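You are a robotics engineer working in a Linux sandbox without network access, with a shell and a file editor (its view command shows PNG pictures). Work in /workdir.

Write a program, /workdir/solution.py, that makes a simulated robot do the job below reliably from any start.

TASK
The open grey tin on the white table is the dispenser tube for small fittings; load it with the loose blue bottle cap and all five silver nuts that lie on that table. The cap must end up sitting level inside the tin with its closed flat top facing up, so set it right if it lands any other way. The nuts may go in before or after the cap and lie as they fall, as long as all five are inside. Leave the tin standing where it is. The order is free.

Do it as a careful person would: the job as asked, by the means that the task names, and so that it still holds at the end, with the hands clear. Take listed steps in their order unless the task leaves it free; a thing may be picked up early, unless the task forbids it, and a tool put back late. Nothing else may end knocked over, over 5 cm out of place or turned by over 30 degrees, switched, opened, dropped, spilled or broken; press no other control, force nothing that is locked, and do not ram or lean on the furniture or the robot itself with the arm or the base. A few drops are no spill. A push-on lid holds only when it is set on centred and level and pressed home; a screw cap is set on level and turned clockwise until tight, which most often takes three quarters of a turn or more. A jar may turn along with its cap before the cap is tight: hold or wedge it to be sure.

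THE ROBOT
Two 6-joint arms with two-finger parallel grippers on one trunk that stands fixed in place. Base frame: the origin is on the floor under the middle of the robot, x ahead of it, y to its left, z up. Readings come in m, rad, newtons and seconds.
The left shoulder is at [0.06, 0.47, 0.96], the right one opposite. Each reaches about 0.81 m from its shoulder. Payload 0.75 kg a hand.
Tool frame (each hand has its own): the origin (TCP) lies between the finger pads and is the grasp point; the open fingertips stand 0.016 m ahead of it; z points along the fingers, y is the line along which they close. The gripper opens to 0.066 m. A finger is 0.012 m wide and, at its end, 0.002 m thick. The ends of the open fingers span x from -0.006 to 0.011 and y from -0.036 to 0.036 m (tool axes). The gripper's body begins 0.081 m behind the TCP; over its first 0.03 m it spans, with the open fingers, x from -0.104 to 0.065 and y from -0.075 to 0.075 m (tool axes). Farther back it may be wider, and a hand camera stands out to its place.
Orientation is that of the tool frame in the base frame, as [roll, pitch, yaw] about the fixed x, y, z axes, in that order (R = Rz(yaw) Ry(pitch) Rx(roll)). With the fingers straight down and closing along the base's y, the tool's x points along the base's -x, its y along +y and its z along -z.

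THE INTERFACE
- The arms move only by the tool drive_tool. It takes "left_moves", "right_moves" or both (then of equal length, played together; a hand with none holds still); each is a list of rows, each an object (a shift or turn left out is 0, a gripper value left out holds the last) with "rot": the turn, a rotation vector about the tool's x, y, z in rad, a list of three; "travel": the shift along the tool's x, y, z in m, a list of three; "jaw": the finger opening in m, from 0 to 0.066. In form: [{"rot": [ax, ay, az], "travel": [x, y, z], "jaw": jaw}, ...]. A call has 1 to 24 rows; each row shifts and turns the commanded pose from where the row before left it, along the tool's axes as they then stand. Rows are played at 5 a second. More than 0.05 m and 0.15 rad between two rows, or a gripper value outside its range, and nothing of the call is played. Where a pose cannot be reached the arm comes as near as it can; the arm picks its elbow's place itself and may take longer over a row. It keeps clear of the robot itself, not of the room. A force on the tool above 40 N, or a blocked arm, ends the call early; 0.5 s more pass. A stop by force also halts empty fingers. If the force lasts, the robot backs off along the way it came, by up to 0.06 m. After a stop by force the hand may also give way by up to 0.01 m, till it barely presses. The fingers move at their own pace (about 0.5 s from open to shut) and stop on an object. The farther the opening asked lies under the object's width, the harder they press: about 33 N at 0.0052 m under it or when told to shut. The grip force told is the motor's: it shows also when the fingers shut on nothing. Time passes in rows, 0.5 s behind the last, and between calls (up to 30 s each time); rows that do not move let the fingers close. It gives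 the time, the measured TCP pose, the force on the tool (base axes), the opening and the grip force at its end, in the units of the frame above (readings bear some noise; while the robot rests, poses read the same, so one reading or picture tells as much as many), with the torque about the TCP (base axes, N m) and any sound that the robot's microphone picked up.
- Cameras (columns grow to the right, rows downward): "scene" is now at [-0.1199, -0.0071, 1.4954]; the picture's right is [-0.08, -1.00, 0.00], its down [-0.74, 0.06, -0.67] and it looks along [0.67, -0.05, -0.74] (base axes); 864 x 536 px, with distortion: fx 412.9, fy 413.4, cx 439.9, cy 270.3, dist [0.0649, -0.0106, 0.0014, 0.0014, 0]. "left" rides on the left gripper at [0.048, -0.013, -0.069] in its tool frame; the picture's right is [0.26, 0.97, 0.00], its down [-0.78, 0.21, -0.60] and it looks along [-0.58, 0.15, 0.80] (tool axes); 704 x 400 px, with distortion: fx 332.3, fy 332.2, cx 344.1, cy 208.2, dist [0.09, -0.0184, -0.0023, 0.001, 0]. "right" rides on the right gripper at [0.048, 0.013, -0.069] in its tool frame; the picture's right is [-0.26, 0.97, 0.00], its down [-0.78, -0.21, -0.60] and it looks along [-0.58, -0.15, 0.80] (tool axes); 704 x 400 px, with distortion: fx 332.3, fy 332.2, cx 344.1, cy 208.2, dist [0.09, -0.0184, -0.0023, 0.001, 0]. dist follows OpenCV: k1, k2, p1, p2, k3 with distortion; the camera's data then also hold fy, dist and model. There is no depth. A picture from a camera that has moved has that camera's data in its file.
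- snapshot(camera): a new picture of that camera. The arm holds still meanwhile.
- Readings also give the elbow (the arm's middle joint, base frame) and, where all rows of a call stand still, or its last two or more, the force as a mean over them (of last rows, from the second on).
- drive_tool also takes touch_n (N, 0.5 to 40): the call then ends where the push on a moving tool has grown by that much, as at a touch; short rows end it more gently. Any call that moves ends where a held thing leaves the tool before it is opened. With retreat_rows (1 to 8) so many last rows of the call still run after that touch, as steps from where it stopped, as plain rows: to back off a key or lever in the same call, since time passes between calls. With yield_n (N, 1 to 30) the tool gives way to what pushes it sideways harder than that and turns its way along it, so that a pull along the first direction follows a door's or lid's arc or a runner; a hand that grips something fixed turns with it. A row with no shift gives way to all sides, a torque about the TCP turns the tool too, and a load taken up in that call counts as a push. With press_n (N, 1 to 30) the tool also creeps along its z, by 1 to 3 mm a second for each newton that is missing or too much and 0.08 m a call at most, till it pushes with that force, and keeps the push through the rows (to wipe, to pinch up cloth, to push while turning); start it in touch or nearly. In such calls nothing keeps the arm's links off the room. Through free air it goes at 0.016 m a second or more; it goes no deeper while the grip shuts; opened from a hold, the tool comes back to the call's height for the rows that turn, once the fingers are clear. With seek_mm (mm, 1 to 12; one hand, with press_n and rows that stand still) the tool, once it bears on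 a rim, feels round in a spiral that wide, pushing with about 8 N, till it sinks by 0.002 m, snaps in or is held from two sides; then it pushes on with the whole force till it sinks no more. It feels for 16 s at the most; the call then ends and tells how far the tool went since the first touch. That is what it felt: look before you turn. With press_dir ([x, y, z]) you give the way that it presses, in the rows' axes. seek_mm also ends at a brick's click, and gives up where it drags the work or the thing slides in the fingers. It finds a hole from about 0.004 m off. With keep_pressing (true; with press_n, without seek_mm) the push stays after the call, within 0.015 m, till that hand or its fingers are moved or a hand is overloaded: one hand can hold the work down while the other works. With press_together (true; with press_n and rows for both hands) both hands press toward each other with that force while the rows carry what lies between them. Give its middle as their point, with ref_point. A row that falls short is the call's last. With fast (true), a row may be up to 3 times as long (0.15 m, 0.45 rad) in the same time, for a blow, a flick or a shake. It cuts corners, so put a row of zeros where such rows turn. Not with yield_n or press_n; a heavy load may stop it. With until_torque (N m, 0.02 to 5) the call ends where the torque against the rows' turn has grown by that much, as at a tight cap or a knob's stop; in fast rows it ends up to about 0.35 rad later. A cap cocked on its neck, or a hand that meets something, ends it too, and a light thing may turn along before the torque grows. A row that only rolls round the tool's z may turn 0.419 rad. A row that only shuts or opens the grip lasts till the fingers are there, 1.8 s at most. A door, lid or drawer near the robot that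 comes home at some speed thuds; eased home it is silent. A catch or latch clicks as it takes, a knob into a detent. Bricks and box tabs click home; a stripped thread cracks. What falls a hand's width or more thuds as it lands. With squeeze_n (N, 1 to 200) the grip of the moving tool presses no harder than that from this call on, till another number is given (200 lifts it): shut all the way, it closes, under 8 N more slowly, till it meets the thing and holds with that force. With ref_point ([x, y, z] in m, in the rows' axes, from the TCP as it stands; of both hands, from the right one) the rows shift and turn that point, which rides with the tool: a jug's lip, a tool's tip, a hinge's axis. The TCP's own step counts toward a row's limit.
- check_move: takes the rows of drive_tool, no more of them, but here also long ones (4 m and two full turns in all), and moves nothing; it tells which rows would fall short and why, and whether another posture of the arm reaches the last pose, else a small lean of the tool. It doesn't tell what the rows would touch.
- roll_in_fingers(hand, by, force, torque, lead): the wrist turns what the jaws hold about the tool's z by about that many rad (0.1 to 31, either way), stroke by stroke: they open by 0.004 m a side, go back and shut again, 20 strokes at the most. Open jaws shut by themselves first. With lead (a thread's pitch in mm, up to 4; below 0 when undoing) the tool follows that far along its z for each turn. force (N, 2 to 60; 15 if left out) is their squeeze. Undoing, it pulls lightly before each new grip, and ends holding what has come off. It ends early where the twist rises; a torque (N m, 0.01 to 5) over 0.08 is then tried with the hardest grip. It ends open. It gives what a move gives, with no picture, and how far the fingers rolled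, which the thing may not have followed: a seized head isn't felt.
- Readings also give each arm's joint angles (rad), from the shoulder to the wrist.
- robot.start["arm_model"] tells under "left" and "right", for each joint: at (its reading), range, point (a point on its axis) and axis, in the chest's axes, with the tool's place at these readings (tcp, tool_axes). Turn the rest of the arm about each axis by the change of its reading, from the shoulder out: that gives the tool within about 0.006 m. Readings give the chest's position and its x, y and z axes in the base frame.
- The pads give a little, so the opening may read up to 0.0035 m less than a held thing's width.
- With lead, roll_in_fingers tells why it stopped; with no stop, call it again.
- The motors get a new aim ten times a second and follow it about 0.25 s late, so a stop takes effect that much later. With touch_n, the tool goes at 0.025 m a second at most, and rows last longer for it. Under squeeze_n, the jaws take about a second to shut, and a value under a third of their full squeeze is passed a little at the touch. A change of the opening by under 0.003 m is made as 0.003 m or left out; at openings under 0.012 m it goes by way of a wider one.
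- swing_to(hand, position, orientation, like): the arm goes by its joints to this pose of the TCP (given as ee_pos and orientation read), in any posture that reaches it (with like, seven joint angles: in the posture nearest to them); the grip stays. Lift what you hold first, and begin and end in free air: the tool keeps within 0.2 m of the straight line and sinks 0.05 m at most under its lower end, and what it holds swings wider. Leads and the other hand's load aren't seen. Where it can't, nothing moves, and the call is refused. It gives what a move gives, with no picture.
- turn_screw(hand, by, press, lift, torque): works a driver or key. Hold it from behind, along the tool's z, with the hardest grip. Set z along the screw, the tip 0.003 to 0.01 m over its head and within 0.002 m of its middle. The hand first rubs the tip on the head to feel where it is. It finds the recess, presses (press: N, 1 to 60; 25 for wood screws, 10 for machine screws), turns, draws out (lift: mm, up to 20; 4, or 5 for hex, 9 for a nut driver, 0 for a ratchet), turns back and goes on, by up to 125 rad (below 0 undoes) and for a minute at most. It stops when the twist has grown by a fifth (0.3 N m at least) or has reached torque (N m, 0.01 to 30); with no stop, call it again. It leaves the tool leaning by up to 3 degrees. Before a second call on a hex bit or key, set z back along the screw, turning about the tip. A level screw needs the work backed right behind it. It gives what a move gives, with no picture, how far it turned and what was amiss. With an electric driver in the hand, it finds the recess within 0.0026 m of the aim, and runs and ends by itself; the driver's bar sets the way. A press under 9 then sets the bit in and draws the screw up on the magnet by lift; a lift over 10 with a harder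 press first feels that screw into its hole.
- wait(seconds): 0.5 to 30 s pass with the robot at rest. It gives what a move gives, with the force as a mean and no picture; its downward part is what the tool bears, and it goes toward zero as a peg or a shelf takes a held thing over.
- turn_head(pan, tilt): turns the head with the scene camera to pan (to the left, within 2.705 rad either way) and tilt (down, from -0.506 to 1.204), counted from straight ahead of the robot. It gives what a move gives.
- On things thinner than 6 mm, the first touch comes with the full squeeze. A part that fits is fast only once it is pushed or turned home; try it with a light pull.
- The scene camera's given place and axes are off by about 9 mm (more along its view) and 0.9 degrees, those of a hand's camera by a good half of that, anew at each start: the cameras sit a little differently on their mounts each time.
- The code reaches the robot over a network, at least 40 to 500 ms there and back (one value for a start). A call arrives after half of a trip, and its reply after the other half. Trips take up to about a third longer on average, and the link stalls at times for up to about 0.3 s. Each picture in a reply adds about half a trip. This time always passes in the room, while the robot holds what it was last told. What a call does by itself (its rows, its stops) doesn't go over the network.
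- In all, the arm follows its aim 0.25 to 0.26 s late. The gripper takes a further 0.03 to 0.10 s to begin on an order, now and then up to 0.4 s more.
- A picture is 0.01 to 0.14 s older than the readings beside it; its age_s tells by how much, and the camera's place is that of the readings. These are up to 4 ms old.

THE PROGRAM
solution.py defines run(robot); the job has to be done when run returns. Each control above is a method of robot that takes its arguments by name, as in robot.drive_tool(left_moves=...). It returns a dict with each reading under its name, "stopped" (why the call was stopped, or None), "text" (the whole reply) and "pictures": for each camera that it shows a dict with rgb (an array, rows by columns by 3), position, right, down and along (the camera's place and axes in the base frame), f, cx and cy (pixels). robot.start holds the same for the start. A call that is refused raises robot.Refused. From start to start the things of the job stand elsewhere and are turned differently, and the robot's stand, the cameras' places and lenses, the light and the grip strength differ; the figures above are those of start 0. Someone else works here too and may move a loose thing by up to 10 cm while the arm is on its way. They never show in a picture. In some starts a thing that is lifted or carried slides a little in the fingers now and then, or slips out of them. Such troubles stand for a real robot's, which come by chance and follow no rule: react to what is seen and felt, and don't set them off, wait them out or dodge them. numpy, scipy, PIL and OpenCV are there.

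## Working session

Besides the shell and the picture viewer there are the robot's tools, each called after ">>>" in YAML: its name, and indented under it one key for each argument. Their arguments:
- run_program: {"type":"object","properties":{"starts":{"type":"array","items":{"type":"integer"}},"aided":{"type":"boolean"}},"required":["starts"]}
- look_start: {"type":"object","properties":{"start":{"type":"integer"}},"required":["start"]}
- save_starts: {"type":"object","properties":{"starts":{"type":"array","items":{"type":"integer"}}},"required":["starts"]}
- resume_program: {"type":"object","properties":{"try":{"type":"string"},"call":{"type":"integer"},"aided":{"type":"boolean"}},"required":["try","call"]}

Start 0 reads:
time: 0.0
left_ee_pos: [0.3004, 0.4699, 1.1833]
left_orientation: [3.139, -0.005, -3.14]
left_ft_force: [-0.2, 0.0, -0.5]
left_moment: [-0.01, -0.05, -0.01]
left_grip_width: 0.0661
left_grip_force: 0.1
left_joint angles: [0.002, -0.307, 0.0, 1.47, -0.002, 1.984, 0.002]
left_elbow: [0.0257, 0.4699, 1.2641]
right_ee_pos: [0.2607, -0.1282, 1.1865]
right_orientation: [-3.133, -0.007, -3.14]
right_ft_force: [-0.4, 0.6, 0.4]
right_moment: [0.03, 0.0, 0.0]
right_grip_width: 0.0661
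right_grip_force: 0.1
right_joint angles: [1.038, 0.286, 0.0, 0.742, 0.002, 2.126, 1.038]
right_elbow: [0.1319, -0.348, 1.2312]
chest position: [-0.0001, 0.0003, 0.96]
chest axes: [[1.0, 0.0, 0.0], [0.0, 1.0, 0.0], [0.0, 0.0, 1.0]]
head pan, tilt: [-0.082, 0.838]
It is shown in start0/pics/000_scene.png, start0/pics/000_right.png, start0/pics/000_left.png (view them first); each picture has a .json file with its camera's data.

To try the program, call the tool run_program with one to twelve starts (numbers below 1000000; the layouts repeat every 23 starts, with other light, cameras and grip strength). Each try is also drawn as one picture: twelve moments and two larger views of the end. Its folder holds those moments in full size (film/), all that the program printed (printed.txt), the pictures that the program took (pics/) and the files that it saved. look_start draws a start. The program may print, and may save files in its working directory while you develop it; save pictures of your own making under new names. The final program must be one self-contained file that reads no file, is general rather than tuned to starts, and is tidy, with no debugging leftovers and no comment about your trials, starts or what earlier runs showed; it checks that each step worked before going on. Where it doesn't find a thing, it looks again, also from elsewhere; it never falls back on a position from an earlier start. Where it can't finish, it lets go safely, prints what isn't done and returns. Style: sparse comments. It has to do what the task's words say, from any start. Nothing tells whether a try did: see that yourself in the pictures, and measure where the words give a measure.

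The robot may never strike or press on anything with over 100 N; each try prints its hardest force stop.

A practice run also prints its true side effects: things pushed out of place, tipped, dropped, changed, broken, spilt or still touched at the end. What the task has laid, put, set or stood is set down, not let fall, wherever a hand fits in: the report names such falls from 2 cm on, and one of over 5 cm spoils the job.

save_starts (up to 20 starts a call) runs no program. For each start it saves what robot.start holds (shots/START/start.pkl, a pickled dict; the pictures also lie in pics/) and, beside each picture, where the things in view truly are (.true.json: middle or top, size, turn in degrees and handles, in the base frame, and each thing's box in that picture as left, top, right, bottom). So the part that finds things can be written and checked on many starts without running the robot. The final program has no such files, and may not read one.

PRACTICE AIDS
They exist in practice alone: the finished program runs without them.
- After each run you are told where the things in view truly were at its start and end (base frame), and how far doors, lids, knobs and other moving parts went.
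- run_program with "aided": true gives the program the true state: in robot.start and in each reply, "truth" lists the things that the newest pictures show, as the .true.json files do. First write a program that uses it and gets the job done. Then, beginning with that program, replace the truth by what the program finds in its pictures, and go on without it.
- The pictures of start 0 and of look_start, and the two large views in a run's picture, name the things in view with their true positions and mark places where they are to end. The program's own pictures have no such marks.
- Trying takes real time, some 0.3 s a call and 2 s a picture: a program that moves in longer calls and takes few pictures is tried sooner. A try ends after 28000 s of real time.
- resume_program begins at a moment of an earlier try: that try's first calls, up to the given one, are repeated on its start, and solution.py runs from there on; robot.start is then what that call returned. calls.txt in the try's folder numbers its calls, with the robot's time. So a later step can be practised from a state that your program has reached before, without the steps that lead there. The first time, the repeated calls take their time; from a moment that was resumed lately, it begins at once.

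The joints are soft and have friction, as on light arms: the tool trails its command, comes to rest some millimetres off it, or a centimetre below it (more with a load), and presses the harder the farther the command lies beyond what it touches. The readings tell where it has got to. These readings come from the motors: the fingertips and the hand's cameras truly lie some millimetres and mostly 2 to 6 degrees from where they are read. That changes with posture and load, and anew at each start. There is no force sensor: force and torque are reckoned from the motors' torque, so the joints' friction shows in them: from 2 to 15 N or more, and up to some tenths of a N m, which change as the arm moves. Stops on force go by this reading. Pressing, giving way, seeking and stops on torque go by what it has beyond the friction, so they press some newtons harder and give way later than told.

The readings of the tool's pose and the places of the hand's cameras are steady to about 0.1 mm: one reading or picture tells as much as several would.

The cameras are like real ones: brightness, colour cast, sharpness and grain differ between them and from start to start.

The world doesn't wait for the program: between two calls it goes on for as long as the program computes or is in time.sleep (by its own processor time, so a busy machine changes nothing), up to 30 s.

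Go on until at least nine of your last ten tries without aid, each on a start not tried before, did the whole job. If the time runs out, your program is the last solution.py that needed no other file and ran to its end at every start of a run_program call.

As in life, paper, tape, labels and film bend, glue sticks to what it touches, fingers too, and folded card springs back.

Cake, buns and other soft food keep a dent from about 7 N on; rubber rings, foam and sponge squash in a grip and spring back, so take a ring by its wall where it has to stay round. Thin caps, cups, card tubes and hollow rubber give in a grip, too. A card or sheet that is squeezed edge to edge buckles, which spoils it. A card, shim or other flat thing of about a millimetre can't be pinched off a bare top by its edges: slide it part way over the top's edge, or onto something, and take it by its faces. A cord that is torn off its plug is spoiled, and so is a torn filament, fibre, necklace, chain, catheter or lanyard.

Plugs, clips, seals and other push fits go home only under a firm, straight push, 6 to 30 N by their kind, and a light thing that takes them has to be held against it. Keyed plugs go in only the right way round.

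```bash
cd /workdir; ls -laR . | head -50; cat start0/pics/*.json; nproc; free -g; python3 --version; pip list 2>/dev/null
```

```text
.:
total 16
drwxr-xr-x  4 agent agent 4096 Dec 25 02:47 .
drwxr-xr-x 22 root  root  4096 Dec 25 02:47 ..
drwxr-xr-x  2 agent agent 4096 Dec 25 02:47 pics
drwxr-xr-x  3 agent agent 4096 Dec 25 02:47 start0

./pics:
total 8
drwxr-xr-x 2 agent agent 4096 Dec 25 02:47 .
drwxr-xr-x 4 agent agent 4096 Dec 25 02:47 ..

./start0:
total 12
drwxr-xr-x 3 agent agent 4096 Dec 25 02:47 .
drwxr-xr-x 4 agent agent 4096 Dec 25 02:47 ..
drwxr-xr-x 2 agent agent 4096 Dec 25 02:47 pics

./start0/pics:
total 1360
drwxr-xr-x 2 agent agent   4096 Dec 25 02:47 .
drwxr-xr-x 3 agent agent   4096 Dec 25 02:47 ..
-rw-r--r-- 1 agent agent    273 Jan  1  1970 000_left.json
-rw-r--r-- 1 agent agent 374566 Jan  1  1970 000_left.png
-rw-r--r-- 1 agent agent    276 Jan  1  1970 000_right.json
-rw-r--r-- 1 agent agent 383813 Jan  1  1970 000_right.png
-rw-r--r-- 1 agent agent    279 Jan  1  1970 000_scene.json
-rw-r--r-- 1 agent agent 606599 Jan  1  1970 000_scene.png
{"position": [0.2527, 0.4568, 1.2531], "right": [-0.2584, 0.966, 0.0029], "down": [0.7779, 0.2063, 0.5935], "along": [0.5728, 0.1556, -0.8048], "f": 332.3, "cx": 344.1, "cy": 208.2, "fy": 332.2, "dist": [0.09, -0.0184, -0.0023, 0.001, 0], "model": "radial", "age_s": 0.013}{"position": [0.2136, -0.1151, 1.256], "right": [0.2537, 0.9672, -0.0103], "down": [0.7801, -0.1983, 0.5933], "along": [0.5719, -0.1586, -0.8049], "f": 332.3, "cx": 344.1, "cy": 208.2, "fy": 332.2, "dist": [0.09, -0.0184, -0.0023, 0.001, 0], "model": "radial", "age_s": 0.044}{"position": [-0.1199, -0.0071, 1.4954], "right": [-0.0812, -0.9967, 0.0], "down": [-0.7403, 0.0603, -0.6696], "along": [0.6674, -0.0544, -0.7427], "f": 412.9, "cx": 439.9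, "cy": 270.3, "fy": 413.4, "dist": [0.0649, -0.0106, 0.0014, 0.0014, 0], "model": "radial", "age_s": 0.043}2
               total        used        free      shared  buff/cache   available
Mem:               3           0           3           0           0           3
Swap:              0           0           0
Python 3.13.15
```

View /workdir/start0/pics/000_scene.png

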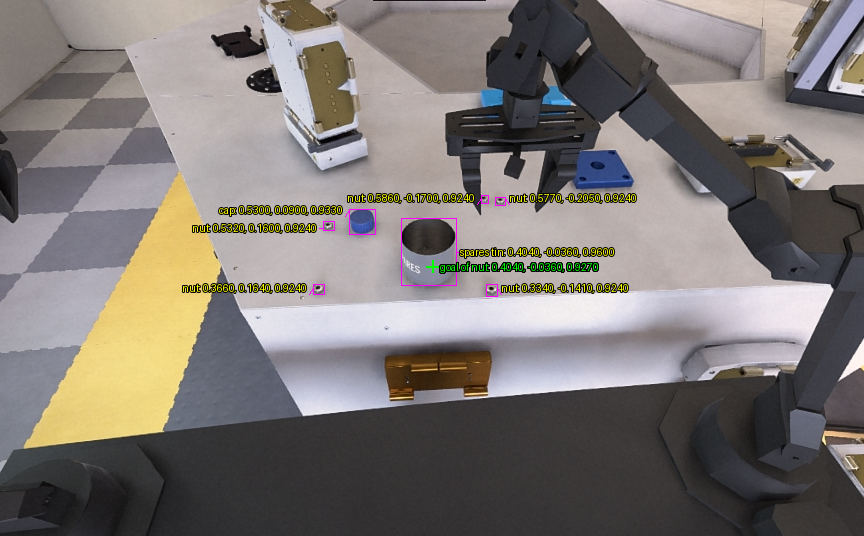

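View /workdir/start0/pics/000_right.png

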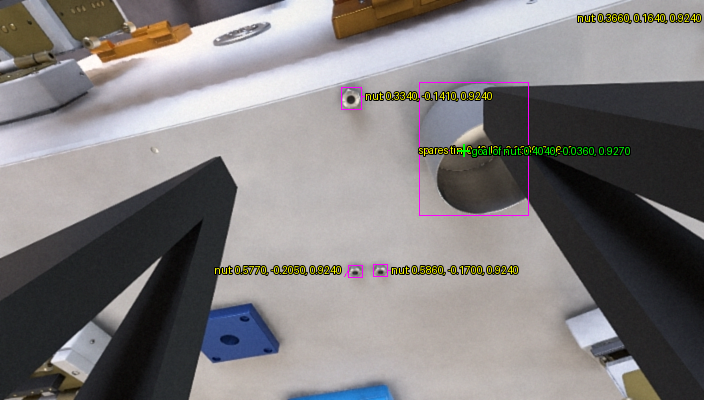

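View /workdir/start0/pics/000_left.png

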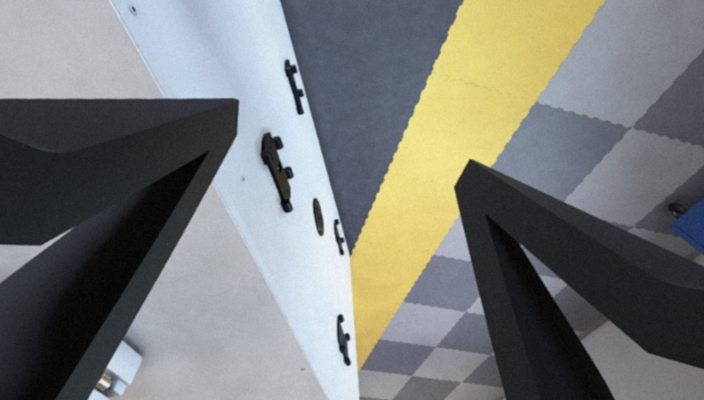

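>>> save_starts:
  starts: [0,1,2,3,4,5,6,7,8,9,10,11,12,13,14,15,16,17,18,19]

```text
shots/0: start.pkl, pics/000_scene.true.json, pics/000_right.true.json, pics/000_left.true.json
shots/1: start.pkl, pics/000_scene.true.json, pics/000_right.true.json, pics/000_left.true.json
shots/2: start.pkl, pics/000_scene.true.json, pics/000_right.true.json, pics/000_left.true.json
shots/3: start.pkl, pics/000_scene.true.json, pics/000_right.true.json, pics/000_left.true.json
shots/4: start.pkl, pics/000_scene.true.json, pics/000_right.true.json, pics/000_left.true.json
shots/5: start.pkl, pics/000_scene.true.json, pics/000_right.true.json, pics/000_left.true.json
shots/6: start.pkl, pics/000_scene.true.json, pics/000_right.true.json, pics/000_left.true.json
shots/7: start.pkl, pics/000_scene.true.json, pics/000_right.true.json, pics/000_left.true.json
shots/8: start.pkl, pics/000_scene.true.json, pics/000_right.true.json, pics/000_left.true.json
shots/9: start.pkl, pics/000_scene.true.json, pics/000_right.true.json, pics/000_left.true.json
shots/10: start.pkl, pics/000_scene.true.json, pics/000_right.true.json, pics/000_left.true.json
shots/11: start.pkl, pics/000_scene.true.json, pics/000_right.true.json, pics/000_left.true.json
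shots/12: start.pkl, pics/000_scene.true.json, pics/000_right.true.json, pics/000_left.true.json
shots/13: start.pkl, pics/000_scene.true.json, pics/000_right.true.json, pics/000_left.true.json
shots/14: start.pkl, pics/000_scene.true.json, pics/000_right.true.json, pics/000_left.true.json
shots/15: start.pkl, pics/000_scene.true.json, pics/000_right.true.json, pics/000_left.true.json
shots/16: start.pkl, pics/000_scene.true.json, pics/000_right.true.json, pics/000_left.true.json
shots/17: start.pkl, pics/000_scene.true.json, pics/000_right.true.json, pics/000_left.true.json
shots/18: start.pkl, pics/000_scene.true.json, pics/000_right.true.json, pics/000_left.true.json
shots/19: start.pkl, pics/000_scene.true.json, pics/000_right.true.json, pics/000_left.true.json
```

>>> save_starts:
  starts: [20,21,22,23,24,25,26,27,28,29,30,31,32,33,34,35,36,37,38,39]

```text
shots/20: start.pkl, pics/000_scene.true.json, pics/000_right.true.json, pics/000_left.true.json
shots/21: start.pkl, pics/000_scene.true.json, pics/000_right.true.json, pics/000_left.true.json
shots/22: start.pkl, pics/000_scene.true.json, pics/000_right.true.json, pics/000_left.true.json
shots/23: start.pkl, pics/000_scene.true.json, pics/000_right.true.json, pics/000_left.true.json
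shots/24: start.pkl, pics/000_scene.true.json, pics/000_right.true.json, pics/000_left.true.json
shots/25: start.pkl, pics/000_scene.true.json, pics/000_right.true.json, pics/000_left.true.json
shots/26: start.pkl, pics/000_scene.true.json, pics/000_right.true.json, pics/000_left.true.json
shots/27: start.pkl, pics/000_scene.true.json, pics/000_right.true.json, pics/000_left.true.json
shots/28: start.pkl, pics/000_scene.true.json, pics/000_right.true.json, pics/000_left.true.json
shots/29: start.pkl, pics/000_scene.true.json, pics/000_right.true.json, pics/000_left.true.json
shots/30: start.pkl, pics/000_scene.true.json, pics/000_right.true.json, pics/000_left.true.json
shots/31: start.pkl, pics/000_scene.true.json, pics/000_right.true.json, pics/000_left.true.json
shots/32: start.pkl, pics/000_scene.true.json, pics/000_right.true.json, pics/000_left.true.json
shots/33: start.pkl, pics/000_scene.true.json, pics/000_right.true.json, pics/000_left.true.json
shots/34: start.pkl, pics/000_scene.true.json, pics/000_right.true.json, pics/000_left.true.json
shots/35: start.pkl, pics/000_scene.true.json, pics/000_right.true.json, pics/000_left.true.json
shots/36: start.pkl, pics/000_scene.true.json, pics/000_right.true.json, pics/000_left.true.json
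shots/37: start.pkl, pics/000_scene.true.json, pics/000_right.true.json, pics/000_left.true.json
shots/38: start.pkl, pics/000_scene.true.json, pics/000_right.true.json, pics/000_left.true.json
shots/39: start.pkl, pics/000_scene.true.json, pics/000_right.true.json, pics/000_left.true.json
```

```bash
cd /workdir; ls shots/0 shots/0/pics; cat shots/0/pics/000_scene.true.json; echo; python3 -c "
import pickle, numpy as np
s=pickle.load(open('shots/0/start.pkl','rb'))
for k,v in s.items():
    if k=='pictures':
        for c,p in v.items(): print(c,{a:(b if a!='rgb' else b.shape) for a,b in p.items()})
    else: print(k,repr(v))
import cv2, scipy; print(cv2.__version__, scipy.__version__, np.__version__)
"
```

```text
shots/0:
pics
start.pkl

shots/0/pics:
000_left.json
000_left.png
000_left.true.json
000_right.json
000_right.png
000_right.true.json
000_scene.json
000_scene.png
000_scene.true.json
{"time_s": 0.0, "things": [{"name": "cap", "centre": [0.53, 0.09, 0.933], "size": [0.047, 0.047, 0.026], "yaw": -90.0, "tilt": 0, "foot_top_z": [0.92, 0.946], "box": [349, 209, 375, 234]}, {"name": "nut", "centre": [0.366, 0.164, 0.924], "size": [0.019, 0.016, 0.008], "yaw": 54.0, "tilt": 0, "foot_top_z": [0.92, 0.928], "box": [313, 284, 324, 294]}, {"name": "spares tin", "centre": [0.404, -0.036, 0.96], "size": [0.096, 0.096, 0.08], "yaw": -149.0, "tilt": 0, "foot_top_z": [0.92, 1.0], "box": [401, 218, 456, 285]}, {"name": "nut", "centre": [0.586, -0.17, 0.924], "size": [0.019, 0.016, 0.008], "yaw": 18.0, "tilt": 0, "foot_top_z": [0.92, 0.928], "box": [481, 195, 488, 203]}, {"name": "nut", "centre": [0.334, -0.141, 0.924], "size": [0.019, 0.016, 0.008], "yaw": 179.0, "tilt": 0, "foot_top_z": [0.92, 0.928], "box": [486, 284, 497, 296]}, {"name": "nut", "centre": [0.532, 0.16, 0.924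], "size": [0.019, 0.016, 0.008], "yaw": -70.0, "tilt": 0, "foot_top_z": [0.92, 0.928], "box": [323, 221, 334, 230]}, {"name": "nut", "centre": [0.577, -0.205, 0.924], "size": [0.019, 0.016, 0.008], "yaw": -99.0, "tilt": 0, "foot_top_z": [0.92, 0.928], "box": [495, 197, 505, 205]}]}
stopped None
text 'time: 0.0\nleft_ee_pos: [0.3004, 0.4699, 1.1833]\nleft_orientation: [3.139, -0.005, -3.14]\nleft_ft_force: [-0.2, 0.0, -0.5]\nleft_moment: [-0.01, -0.05, -0.01]\nleft_grip_width: 0.0661\nleft_grip_force: 0.1\nleft_joint angles: [0.002, -0.307, 0.0, 1.47, -0.002, 1.984, 0.002]\nleft_elbow: [0.0257, 0.4699, 1.2641]\nright_ee_pos: [0.2607, -0.1282, 1.1865]\nright_orientation: [-3.133, -0.007, -3.14]\nright_ft_force: [-0.4, 0.6, 0.4]\nright_moment: [0.03, 0.0, 0.0]\nright_grip_width: 0.0661\nright_grip_force: 0.1\nright_joint angles: [1.038, 0.286, 0.0, 0.742, 0.002, 2.126, 1.038]\nright_elbow: [0.1319, -0.348, 1.2312]\nchest position: [-0.0001, 0.0003, 0.96]\nchest axes: [[1.0, 0.0, 0.0], [0.0, 1.0, 0.0], [0.0, 0.0, 1.0]]\nhead pan, tilt: [-0.082, 0.838]'
time 0.0
left_ee_pos [0.3004, 0.4699, 1.1833]
left_orientation [3.139, -0.005, -3.14]
left_ft_force [-0.2, 0.0, -0.5]
left_moment [-0.01, -0.05, -0.01]
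left_grip_width 0.0661
left_grip_force 0.1
left_joint angles [0.002, -0.307, 0.0, 1.47, -0.002, 1.984, 0.002]
left_elbow [0.0257, 0.4699, 1.2641]
right_ee_pos [0.2607, -0.1282, 1.1865]
right_orientation [-3.133, -0.007, -3.14]
right_ft_force [-0.4, 0.6, 0.4]
right_moment [0.03, 0.0, 0.0]
right_grip_width 0.0661
right_grip_force 0.1
right_joint angles [1.038, 0.286, 0.0, 0.742, 0.002, 2.126, 1.038]
right_elbow [0.1319, -0.348, 1.2312]
chest position [-0.0001, 0.0003, 0.96]
chest axes [[1.0, 0.0, 0.0], [0.0, 1.0, 0.0], [0.0, 0.0, 1.0]]
head pan, tilt [-0.082, 0.838]
scene {'position': array([-0.1199, -0.0071,  1.4954]), 'right': array([-0.0812, -0.9967,  0.    ]), 'down': array([-0.7403,  0.0603, -0.6696]), 'along': array([ 0.6674, -0.0544, -0.7427]), 'f': 412.9, 'cx': 439.9, 'cy': 270.3, 'fy': 413.4, 'dist': array([ 0.0649, -0.0106,  0.0014,  0.0014,  0.    ]), 'model': 'radial', 'age_s': 0.043, 'rgb': (536, 864, 3)}
right {'position': array([ 0.2136, -0.1151,  1.256 ]), 'right': array([ 0.2537,  0.9672, -0.0103]), 'down': array([ 0.7801, -0.1983,  0.5933]), 'along': array([ 0.5719, -0.1586, -0.8049]), 'f': 332.3, 'cx': 344.1, 'cy': 208.2, 'fy': 332.2, 'dist': array([ 0.09  , -0.0184, -0.0023,  0.001 ,  0.    ]), 'model': 'radial', 'age_s': 0.044, 'rgb': (400, 704, 3)}
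left {'position': array([0.2527, 0.4568, 1.2531]), 'right': array([-0.2584,  0.966 ,  0.0029]), 'down': array([0.7779, 0.2063, 0.5935]), 'along': array([ 0.5728,  0.1556, -0.8048]), 'f': 332.3, 'cx': 344.1, 'cy': 208.2, 'fy': 332.2, 'dist': array([ 0.09  , -0.0184, -0.0023,  0.001 ,  0.    ]), 'model': 'radial', 'age_s': 0.013, 'rgb': (400, 704, 3)}
arm_model {'left': {'at': [0.00209, -0.307, 0.0, 1.46957, -0.00192, 1.98461, 0.00192], 'range': [[-3.05433, 3.05433], [-1.81514, 1.22173], [0.0, 0.0], [0.03491, 3.10669], [-3.05433, 3.05433], [-1.8326, 2.19911], [-3.05433, 3.05433]], 'point': [[0.06, 0.47, -0.0481], [0.06, 0.47, 0.0], [0.06, 0.47, 0.0], [0.0261, 0.4701, 0.304], [0.2097, 0.4697, 0.3834], [0.3014, 0.4695, 0.4231], [0.3008, 0.4697, 0.3183]], 'axis': [[0.0, 0.0, -1.0], [0.0021, 1.0, 0.0], [0.0, 0.0, 0.0], [0.0021, 1.0, 0.0], [-0.9178, 0.0019, -0.397], [0.0013, 1.0, 0.0018], [0.0056, -0.0018, 1.0]], 'slides': [False, False, False, False, False, False, False], 'tcp': [0.3004, 0.4699, 0.2233], 'tool_axes': [[-1.0, -0.0014, 0.0048], [-0.0014, 1.0, 0.0018], [-0.0049, 0.0018, -1.0]]}, 'right': {'at': [1.03899, 0.28554, 0.0, 0.74176, 0.00227, 2.12529, 1.03795], 'range': [[-3.05433, 3.05433], [-1.81514, 1.22173], [0.0, 0.0], [0.03491, 3.10669], [-3.05433, 3.05433], [-1.8326, 2.19911], [-3.05433, 3.05433]], 'point': [[0.06, -0.47, -0.048], [0.06, -0.47, 0.0], [0.06, -0.47, 0.0], [0.1318, -0.3479, 0.2711], [0.2187, -0.2004, 0.3745], [0.2621, -0.1266, 0.4262], [0.2613, -0.1275, 0.3214]], 'axis': [[0.0, 0.0, 1.0], [-0.8619, 0.5071, 0.0], [0.0, 0.0, 0.0], [-0.8619, 0.5071, 0.0], [0.4341, 0.7377, 0.517], [-0.8625, 0.5061, 0.002], [-0.0073, -0.0086, -0.9999]], 'slides': [False, False, False, False, False, False, False], 'tcp': [0.2607, -0.1283, 0.2264], 'tool_axes': [[-1.0, -0.0014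, 0.0066], [-0.0014, 1.0, -0.0086], [-0.0065, -0.0086, -0.9999]]}}
4.12.0 1.16.1 2.3.5
```

```bash
cd /workdir; python3 -c "
import json,pickle
for i in range(40):
    s=pickle.load(open(f'shots/{i}/start.pkl','rb'))
    T={}
    for c in ['scene','left','right']:
        t=json.load(open(f'shots/{i}/pics/000_{c}.true.json'))
        t=t if isinstance(t,list) else t.get('things',t)
        if c=='scene': print(i, s['left_ee_pos'], s['right_ee_pos'], s['chest position'] if 'chest position' in s else '')
        if c=='scene':
            for o in t: print('   ',{k:v for k,v in o.items()})
" | head -80
```

```text
0 [0.3004, 0.4699, 1.1833] [0.2607, -0.1282, 1.1865] [-0.0001, 0.0003, 0.96]
    {'name': 'cap', 'centre': [0.53, 0.09, 0.933], 'size': [0.047, 0.047, 0.026], 'yaw': -90.0, 'tilt': 0, 'foot_top_z': [0.92, 0.946], 'box': [349, 209, 375, 234]}
    {'name': 'nut', 'centre': [0.366, 0.164, 0.924], 'size': [0.019, 0.016, 0.008], 'yaw': 54.0, 'tilt': 0, 'foot_top_z': [0.92, 0.928], 'box': [313, 284, 324, 294]}
    {'name': 'spares tin', 'centre': [0.404, -0.036, 0.96], 'size': [0.096, 0.096, 0.08], 'yaw': -149.0, 'tilt': 0, 'foot_top_z': [0.92, 1.0], 'box': [401, 218, 456, 285]}
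    {'name': 'nut', 'centre': [0.586, -0.17, 0.924], 'size': [0.019, 0.016, 0.008], 'yaw': 18.0, 'tilt': 0, 'foot_top_z': [0.92, 0.928], 'box': [481, 195, 488, 203]}
    {'name': 'nut', 'centre': [0.334, -0.141, 0.924], 'size': [0.019, 0.016, 0.008], 'yaw': 179.0, 'tilt': 0, 'foot_top_z': [0.92, 0.928], 'box': [486, 284, 497, 296]}
    {'name': 'nut', 'centre': [0.532, 0.16, 0.924], 'size': [0.019, 0.016, 0.008], 'yaw': -70.0, 'tilt': 0, 'foot_top_z': [0.92, 0.928], 'box': [323, 221, 334, 230]}
    {'name': 'nut', 'centre': [0.577, -0.205, 0.924], 'size': [0.019, 0.016, 0.008], 'yaw': -99.0, 'tilt': 0, 'foot_top_z': [0.92, 0.928], 'box': [495, 197, 505, 205]}
1 [0.3002, 0.47, 1.1576] [0.3004, -0.4702, 1.1584] [-0.0001, 0.0, 0.96]
    {'name': 'cap', 'centre': [0.44, 0.106, 0.933], 'size': [0.047, 0.047, 0.026], 'yaw': -90.0, 'tilt': 0, 'foot_top_z': [0.92, 0.946], 'box': [360, 187, 384, 210]}
    {'name': 'nut', 'centre': [0.318, 0.112, 0.924], 'size': [0.019, 0.016, 0.008], 'yaw': -13.0, 'tilt': 0, 'foot_top_z': [0.92, 0.928], 'box': [363, 240, 372, 249]}
    {'name': 'spares tin', 'centre': [0.378, -0.012, 0.96], 'size': [0.096, 0.096, 0.08], 'yaw': 163.0, 'tilt': 0, 'foot_top_z': [0.92, 1.0], 'box': [401, 178, 450, 238]}
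    {'name': 'nut', 'centre': [0.554, -0.137, 0.924], 'size': [0.019, 0.016, 0.008], 'yaw': -70.0, 'tilt': 0, 'foot_top_z': [0.92, 0.928], 'box': [471, 160, 478, 168]}
    {'name': 'nut', 'centre': [0.423, -0.225, 0.924], 'size': [0.019, 0.016, 0.008], 'yaw': 161.0, 'tilt': 0, 'foot_top_z': [0.92, 0.928], 'box': [516, 197, 525, 205]}
    {'name': 'nut', 'centre': [0.348, 0.191, 0.924], 'size': [0.019, 0.016, 0.008], 'yaw': 46.0, 'tilt': 0, 'foot_top_z': [0.92, 0.928], 'box': [325, 230, 335, 240]}
    {'name': 'nut', 'centre': [0.416, -0.28, 0.924], 'size': [0.019, 0.016, 0.008], 'yaw': 4.0, 'tilt': 0, 'foot_top_z': [0.92, 0.928], 'box': [540, 198, 549, 206]}
    {'name': 'square adapter plate', 'centre': [0.573, -0.431, 0.929], 'size': [0.124, 0.124, 0.018], 'yaw': -92.0, 'tilt': 0, 'foot_top_z': [0.92, 0.938], 'box': [560, 133, 627, 172]}
    {'name': 'front dock contact block', 'centre': [0.56, -0.79, 0.984], 'moves': 'slides', 'axis': [0.0, 0.0, -1.0], 'now': -0.0, 'shut_open': [0.0, 0.003], 'box': [733, 120, 784, 133]}
2 [0.2631, 0.6479, 1.1798] [0.2606, -0.1281, 1.1866] [0.0001, -0.0001, 0.9601]
    {'name': 'cap', 'centre': [0.54, 0.136, 0.933], 'size': [0.047, 0.047, 0.026], 'yaw': -90.0, 'tilt': 0, 'foot_top_z': [0.92, 0.946], 'box': [386, 259, 408, 281]}
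    {'name': 'nut', 'centre': [0.41, -0.01, 0.924], 'size': [0.019, 0.016, 0.008], 'yaw': -101.0, 'tilt': 0, 'foot_top_z': [0.92, 0.928], 'box': [455, 313, 464, 322]}
    {'name': 'spares tin', 'centre': [0.416, 0.072, 0.96], 'size': [0.096, 0.096, 0.08], 'yaw': -88.0, 'tilt': 0, 'foot_top_z': [0.92, 1.0], 'box': [394, 270, 443, 332]}
    {'name': 'nut', 'centre': [0.579, -0.159, 0.924], 'size': [0.019, 0.016, 0.008], 'yaw': -81.0, 'tilt': 0, 'foot_top_z': [0.92, 0.928]}
    {'name': 'nut', 'centre': [0.524, -0.219, 0.924], 'size': [0.019, 0.016, 0.008], 'yaw': 43.0, 'tilt': 0, 'foot_top_z': [0.92, 0.928], 'box': [548, 279, 557, 287]}
    {'name': 'nut', 'centre': [0.48, 0.315, 0.924], 'size': [0.019, 0.016, 0.008], 'yaw': -143.0, 'tilt': 0, 'foot_top_z': [0.92, 0.928], 'box': [309, 284, 319, 292]}
    {'name': 'nut', 'centre': [0.46, -0.315, 0.924], 'size': [0.019, 0.016, 0.008], 'yaw': -88.0, 'tilt': 0, 'foot_top_z': [0.92, 0.928], 'box': [599, 301, 610, 310]}
3 [0.2533, 0.1425, 1.1873] [0.264, -0.1205, 1.1863] [0.0002, 0.0001, 0.96]
    {'name': 'cap', 'centre': [0.49, 0.166, 0.933], 'size': [0.047, 0.047, 0.026], 'yaw': -90.0, 'tilt': 0, 'foot_top_z': [0.92, 0.946], 'box': [395, 199, 414, 219]}
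    {'name': 'nut', 'centre': [0.431, 0.116, 0.924], 'size': [0.019, 0.016, 0.008], 'yaw': -160.0, 'tilt': 0, 'foot_top_z': [0.92, 0.928], 'box': [417, 225, 424, 232]}
    {'name': 'spares tin', 'centre': [0.382, 0.015, 0.96], 'size': [0.096, 0.096, 0.08], 'yaw': -10.0, 'tilt': 0, 'foot_top_z': [0.92, 1.0], 'box': [440, 209, 484, 263]}
    {'name': 'nut', 'centre': [0.541, -0.076, 0.924], 'size': [0.019, 0.016, 0.008], 'yaw': 85.0, 'tilt': 0, 'foot_top_z': [0.92, 0.928], 'box': [494, 201, 502, 208]}
    {'name': 'nut', 'centre': [0.417, -0.117, 0.924], 'size': [0.019, 0.016, 0.008], 'yaw': 93.0, 'tilt': 0, 'foot_top_z': [0.92, 0.928], 'box': [512, 236, 520, 244]}
    {'name': 'nut', 'centre': [0.398, 0.193, 0.924], 'size': [0.019, 0.016, 0.008], 'yaw': -113.0, 'tilt': 0, 'foot_top_z': [0.92, 0.928], 'box': [384, 232, 391, 240]}
    {'name': 'nut', 'centre': [0.514, -0.202, 0.924], 'size': [0.019, 0.016, 0.008], 'yaw': -134.0, 'tilt': 0, 'foot_top_z': [0.92, 0.928], 'box': [544, 211, 552, 219]}
4 [0.3011, 0.4703, 1.183] [0.2775, -0.2201, 1.1874] [-0.0001, -0.0001, 0.9601]
    {'name': 'cap', 'centre': [0.49, 0.035, 0.933], 'size': [0.047, 0.047, 0.026], 'yaw': -90.0, 'tilt': 0, 'foot_top_z': [0.92, 0.946], 'box': [354, 247, 379, 271]}
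    {'name': 'tin', 'top': [0.359, -0.109, 0.924], 'size': [0.068, 0.068], 'yaw': 3.0}
    {'name': 'nut', 'centre': [0.372, 0.122, 0.924], 'size': [0.019, 0.016, 0.008], 'yaw': -137.0, 'tilt': 0, 'foot_top_z': [0.92, 0.928], 'box': [318, 306, 329, 316]}
    {'name': 'spares tin', 'centre': [0.359, -0.109, 0.96], 'size': [0.096, 0.096, 0.08], 'yaw': 3.0, 'tilt': 0, 'foot_top_z': [0.92, 1.0], 'box': [419, 252, 472, 318]}
    {'name': 'nut', 'centre': [0.529, -0.19, 0.924], 'size': [0.019, 0.016, 0.008], 'yaw': 128.0, 'tilt': 0, 'foot_top_z': [0.92, 0.928], 'box': [461, 233, 470, 240]}
    {'name': 'nut', 'centre': [0.401, -0.241, 0.924], 'size': [0.019, 0.016, 0.008], 'yaw': -138.0, 'tilt': 0, 'foot_top_z': [0.92, 0.928], 'box': [501, 269, 509, 277]}
    {'name': 'nut', 'centre': [0.341, -0.012, 0.924], 'size': [0.019, 0.016, 0.008], 'yaw': 36.0, 'tilt': 0, 'foot_top_z': [0.92, 0.928], 'box': [392, 307, 402, 318]}
    {'name': 'nut', 'centre': [0.563, -0.336, 0.924], 'size': [0.019, 0.016, 0.008], 'yaw': -153.0, 'tilt': 0, 'foot_top_z': [0.92, 0.928], 'box': [518, 216, 527, 223]}
5 [0.247, 0.6648, 1.1802] [0.3004, -0.4703, 1.1586] [-0.0001, -0.0, 0.9601]
    {'name': 'cap', 'centre': [0.54, 0.154, 0.933], 'size': [0.047, 0.047, 0.026], 'yaw': -90.0, 'tilt': 0, 'foot_top_z': [0.92, 0.946], 'box': [411, 229, 435, 255]}
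    {'name': 'nut', 'centre': [0.546, 0.202, 0.924], 'size': [0.019, 0.016, 0.008], 'yaw': 44.0, 'tilt': 0, 'foot_top_z': [0.92, 0.928], 'box': [395, 236, 405, 245]}
    {'name': 'spares tin', 'centre': [0.439, 0.038, 0.96], 'size': [0.096, 0.096, 0.08], 'yaw': -78.0, 'tilt': 0, 'foot_top_z': [0.92, 1.0], 'box': [449, 239, 509, 311]}
    {'name': 'nut', 'centre': [0.601, -0.133, 0.924], 'size': [0.019, 0.016, 0.008], 'yaw': 90.0, 'tilt': 0, 'foot_top_z': [0.92, 0.928], 'box': [566, 237, 577, 246]}
    {'name': 'nut', 'centre': [0.484, -0.051, 0.924], 'size': [0.019, 0.016, 0.008], 'yaw': 95.0, 'tilt': 0, 'foot_top_z': [0.92, 0.928], 'box': [523, 273, 534, 282]}
    {'name': 'nut', 'centre': [0.499, 0.201, 0.924], 'size': [0.019, 0.016, 0.008], 'yaw': -6.0, 'tilt': 0, 'foot_top_z': [0.92, 0.928], 'box': [390, 252, 400, 261]}
    {'name': 'nut', 'centre': [0.553, -0.211, 0.924], 'size': [0.019, 0.016, 0.008], 'yaw': -54.0, 'tilt': 0, 'foot_top_z': [0.92, 0.928], 'box': [610, 258, 621, 266]}
    {'name': 'square adapter plate', 'centre': [0.673, -0.383, 0.929], 'size': [0.124, 0.124, 0.018], 'yaw': -92.0, 'tilt': 0, 'foot_top_z': [0.92, 0.938], 'box': [660, 204, 746, 257]}
6 [0.3007, 0.4707, 1.1837] [0.2646, -0.1197, 1.1863] [0.0002, -0.0001, 0.9598]
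    {'name': 'cap', 'centre': [0.49, 0.104, 0.933], 'size': [0.047, 0.047, 0.026], 'yaw': -90.0, 'tilt': 0, 'foot_top_z': [0.92, 0.946], 'box': [425, 207, 448, 231]}
    {'name': 'nut', 'centre': [0.351, -0.033, 0.924], 'size': [0.019, 0.016, 0.008], 'yaw': 3.0, 'tilt': 0, 'foot_top_z': [0.92, 0.928], 'box': [495, 273, 505, 284]}
    {'name': 'spares tin', 'centre': [0.451, -0.012, 0.96], 'size': [0.096, 0.096, 0.08], 'yaw': 21.0, 'tilt': 0, 'foot_top_z': [0.92, 1.0], 'box': [467, 194, 520, 258]}
    {'name': 'nut', 'centre': [0.584, -0.114, 0.924], 'size': [0.019, 0.016, 0.008], 'yaw': 33.0, 'tilt': 0, 'foot_top_z': [0.92, 0.928], 'box': [536, 197, 545, 205]}
    {'name': 'nut', 'centre': [0.383, -0.177, 0.924], 'size': [0.019, 0.016, 0.008], 'yaw': -91.0, 'tilt': 0, 'foot_top_z': [0.92, 0.928], 'box': [573, 267, 585, 278]}
    {'name': 'nut', 'centre': [0.47, 0.219, 0.924], 'size': [0.019, 0.016, 0.008], 'yaw': 83.0, 'tilt': 0, 'foot_top_z': [0.92, 0.928], 'box': [376, 220, 386, 229]}
    {'name': 'nut', 'centre': [0.512, -0.263, 0.924], 'size': [0.019, 0.016, 0.008], 'yaw': 111.0, 'tilt': 0, 'foot_top_z': [0.92, 0.928], 'box': [611, 223, 622, 232]}
7 [0.3004, 0.4697, 1.1842] [0.2915, -0.2017, 1.1873] [-0.0, 0.0, 0.9601]
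    {'name': 'cap', 'centre': [0.44, 0.039, 0.933], 'size': [0.047, 0.047, 0.026], 'yaw': -90.0, 'tilt': 0, 'foot_top_z': [0.92, 0.946], 'box': [405, 262, 430, 288]}
    {'name': 'tin', 'top': [0.358, -0.113, 0.924], 'size': [0.068, 0.068], 'yaw': -178.0}
    {'name': 'nut', 'centre': [0.381, 0.043, 0.924], 'size': [0.019, 0.016, 0.008], 'yaw': -109.0, 'tilt': 0, 'foot_top_z': [0.92, 0.928], 'box': [410, 295, 419, 305]}
    {'name': 'spares tin', 'centre': [0.358, -0.113, 0.96], 'size': [0.096, 0.096, 0.08], 'yaw': -178.0, 'tilt': 0, 'foot_top_z': [0.92, 1.0], 'box': [473, 262, 533, 332]}
    {'name': 'nut', 'centre': [0.442, -0.161, 0.924], 'size': [0.019, 0.016, 0.008], 'yaw': -39.0, 'tilt': 0, 'foot_top_z': [0.92, 0.928]}
    {'name': 'nut', 'centre': [0.33, -0.284, 0.924], 'size': [0.019, 0.016, 0.008], 'yaw': -136.0, 'tilt': 0, 'foot_top_z': [0.92, 0.928], 'box': [592, 317, 604, 329]}
    {'name': 'nut', 'centre': [0.389, -0.021, 0.924], 'size': [0.019, 0.016, 0.008], 'yaw': 68.0, 'tilt': 0, 'foot_top_z': [0.92, 0.928], 'box': [444, 292, 454, 302]}
    {'name': 'nut', 'centre': [0.501, -0.304, 0.924], 'size': [0.019, 0.016, 0.008], 'yaw': 36.0, 'tilt': 0, 'foot_top_z': [0.92, 0.928], 'box': [579, 253, 590, 262]}
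8 [0.2656, 0.1172, 1.1869] [0.3008, -0.47, 1.1577] [-0.0001, -0.0001, 0.9601]
    {'name': 'cap', 'centre': [0.49, 0.1, 0.933], 'size': [0.047, 0.047, 0.026], 'yaw': -90.0, 'tilt': 0, 'foot_top_z': [0.92, 0.946], 'box': [427, 261, 445, 280]}
    {'name': 'nut', 'centre': [0.446, 0.154, 0.924], 'size': [0.019, 0.016, 0.008], 'yaw': 59.0, 'tilt': 0, 'foot_top_z': [0.92, 0.928], 'box': [408, 279, 416, 287]}
    {'name': 'spares tin', 'centre': [0.443, -0.028, 0.96], 'size': [0.096, 0.096, 0.08], 'yaw': -88.0, 'tilt': 0, 'foot_top_z': [0.92, 1.0], 'box': [465, 255, 509, 307]}
    {'name': 'nut', 'centre': [0.362, -0.149, 0.924], 'size': [0.019, 0.016, 0.008], 'yaw': -145.0, 'tilt': 0, 'foot_top_z': [0.92, 0.928], 'box': [532, 319, 542, 328]}
    {'name': 'nut', 'centre': [0.337, -0.045, 0.924], 'size': [0.019, 0.016, 0.008], 'yaw': 63.0, 'tilt': 0, 'foot_top_z': [0.92, 0.928], 'box': [486, 322, 494, 331]}
    {'name': 'nut', 'centre': [0.387, 0.159, 0.924], 'size': [0.019, 0.016, 0.008], 'yaw': -46.0, 'tilt': 0, 'foot_top_z': [0.92, 0.928], 'box': [401, 296, 409, 304]}
    {'name': 'nut', 'centre': [0.37, -0.222, 0.924], 'size': [0.019, 0.016, 0.008], 'yaw': 85.0, 'tilt': 0, 'foot_top_z': [0.92, 0.928], 'box': [566, 321, 576, 329]}
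    {'name': 'square adapter plate', 'centre': [0.623, -0.437, 0.929], 'size': [0.124, 0.124, 0.018], 'yaw': -92.0, 'tilt': 0, 'foot_top_z': [0.92, 0.938], 'box': [611, 240, 677, 280]}
    {'name': 'front dock contact block', 'centre': [0.61, -0.69, 0.984], 'moves': 'slides', 'axis': [0.0, 0.0, -1.0], 'now': -0.0, 'shut_open': [0.0, 0.003], 'box': [742, 247, 798, 263]}
9 [0.3005, 0.4705, 1.158] [0.2631, -0.122, 1.1868] [-0.0001, -0.0001, 0.96]Traceback (most recent call last):
  File "<string>", line 11, in <module>
    for o in t: print('   ',{k:v for k,v in o.items()})
                ~~~~~^^^^^^^^^^^^^^^^^^^^^^^^^^^^^^^^^^
BrokenPipeError: [Errno 32] Broken pipe
```

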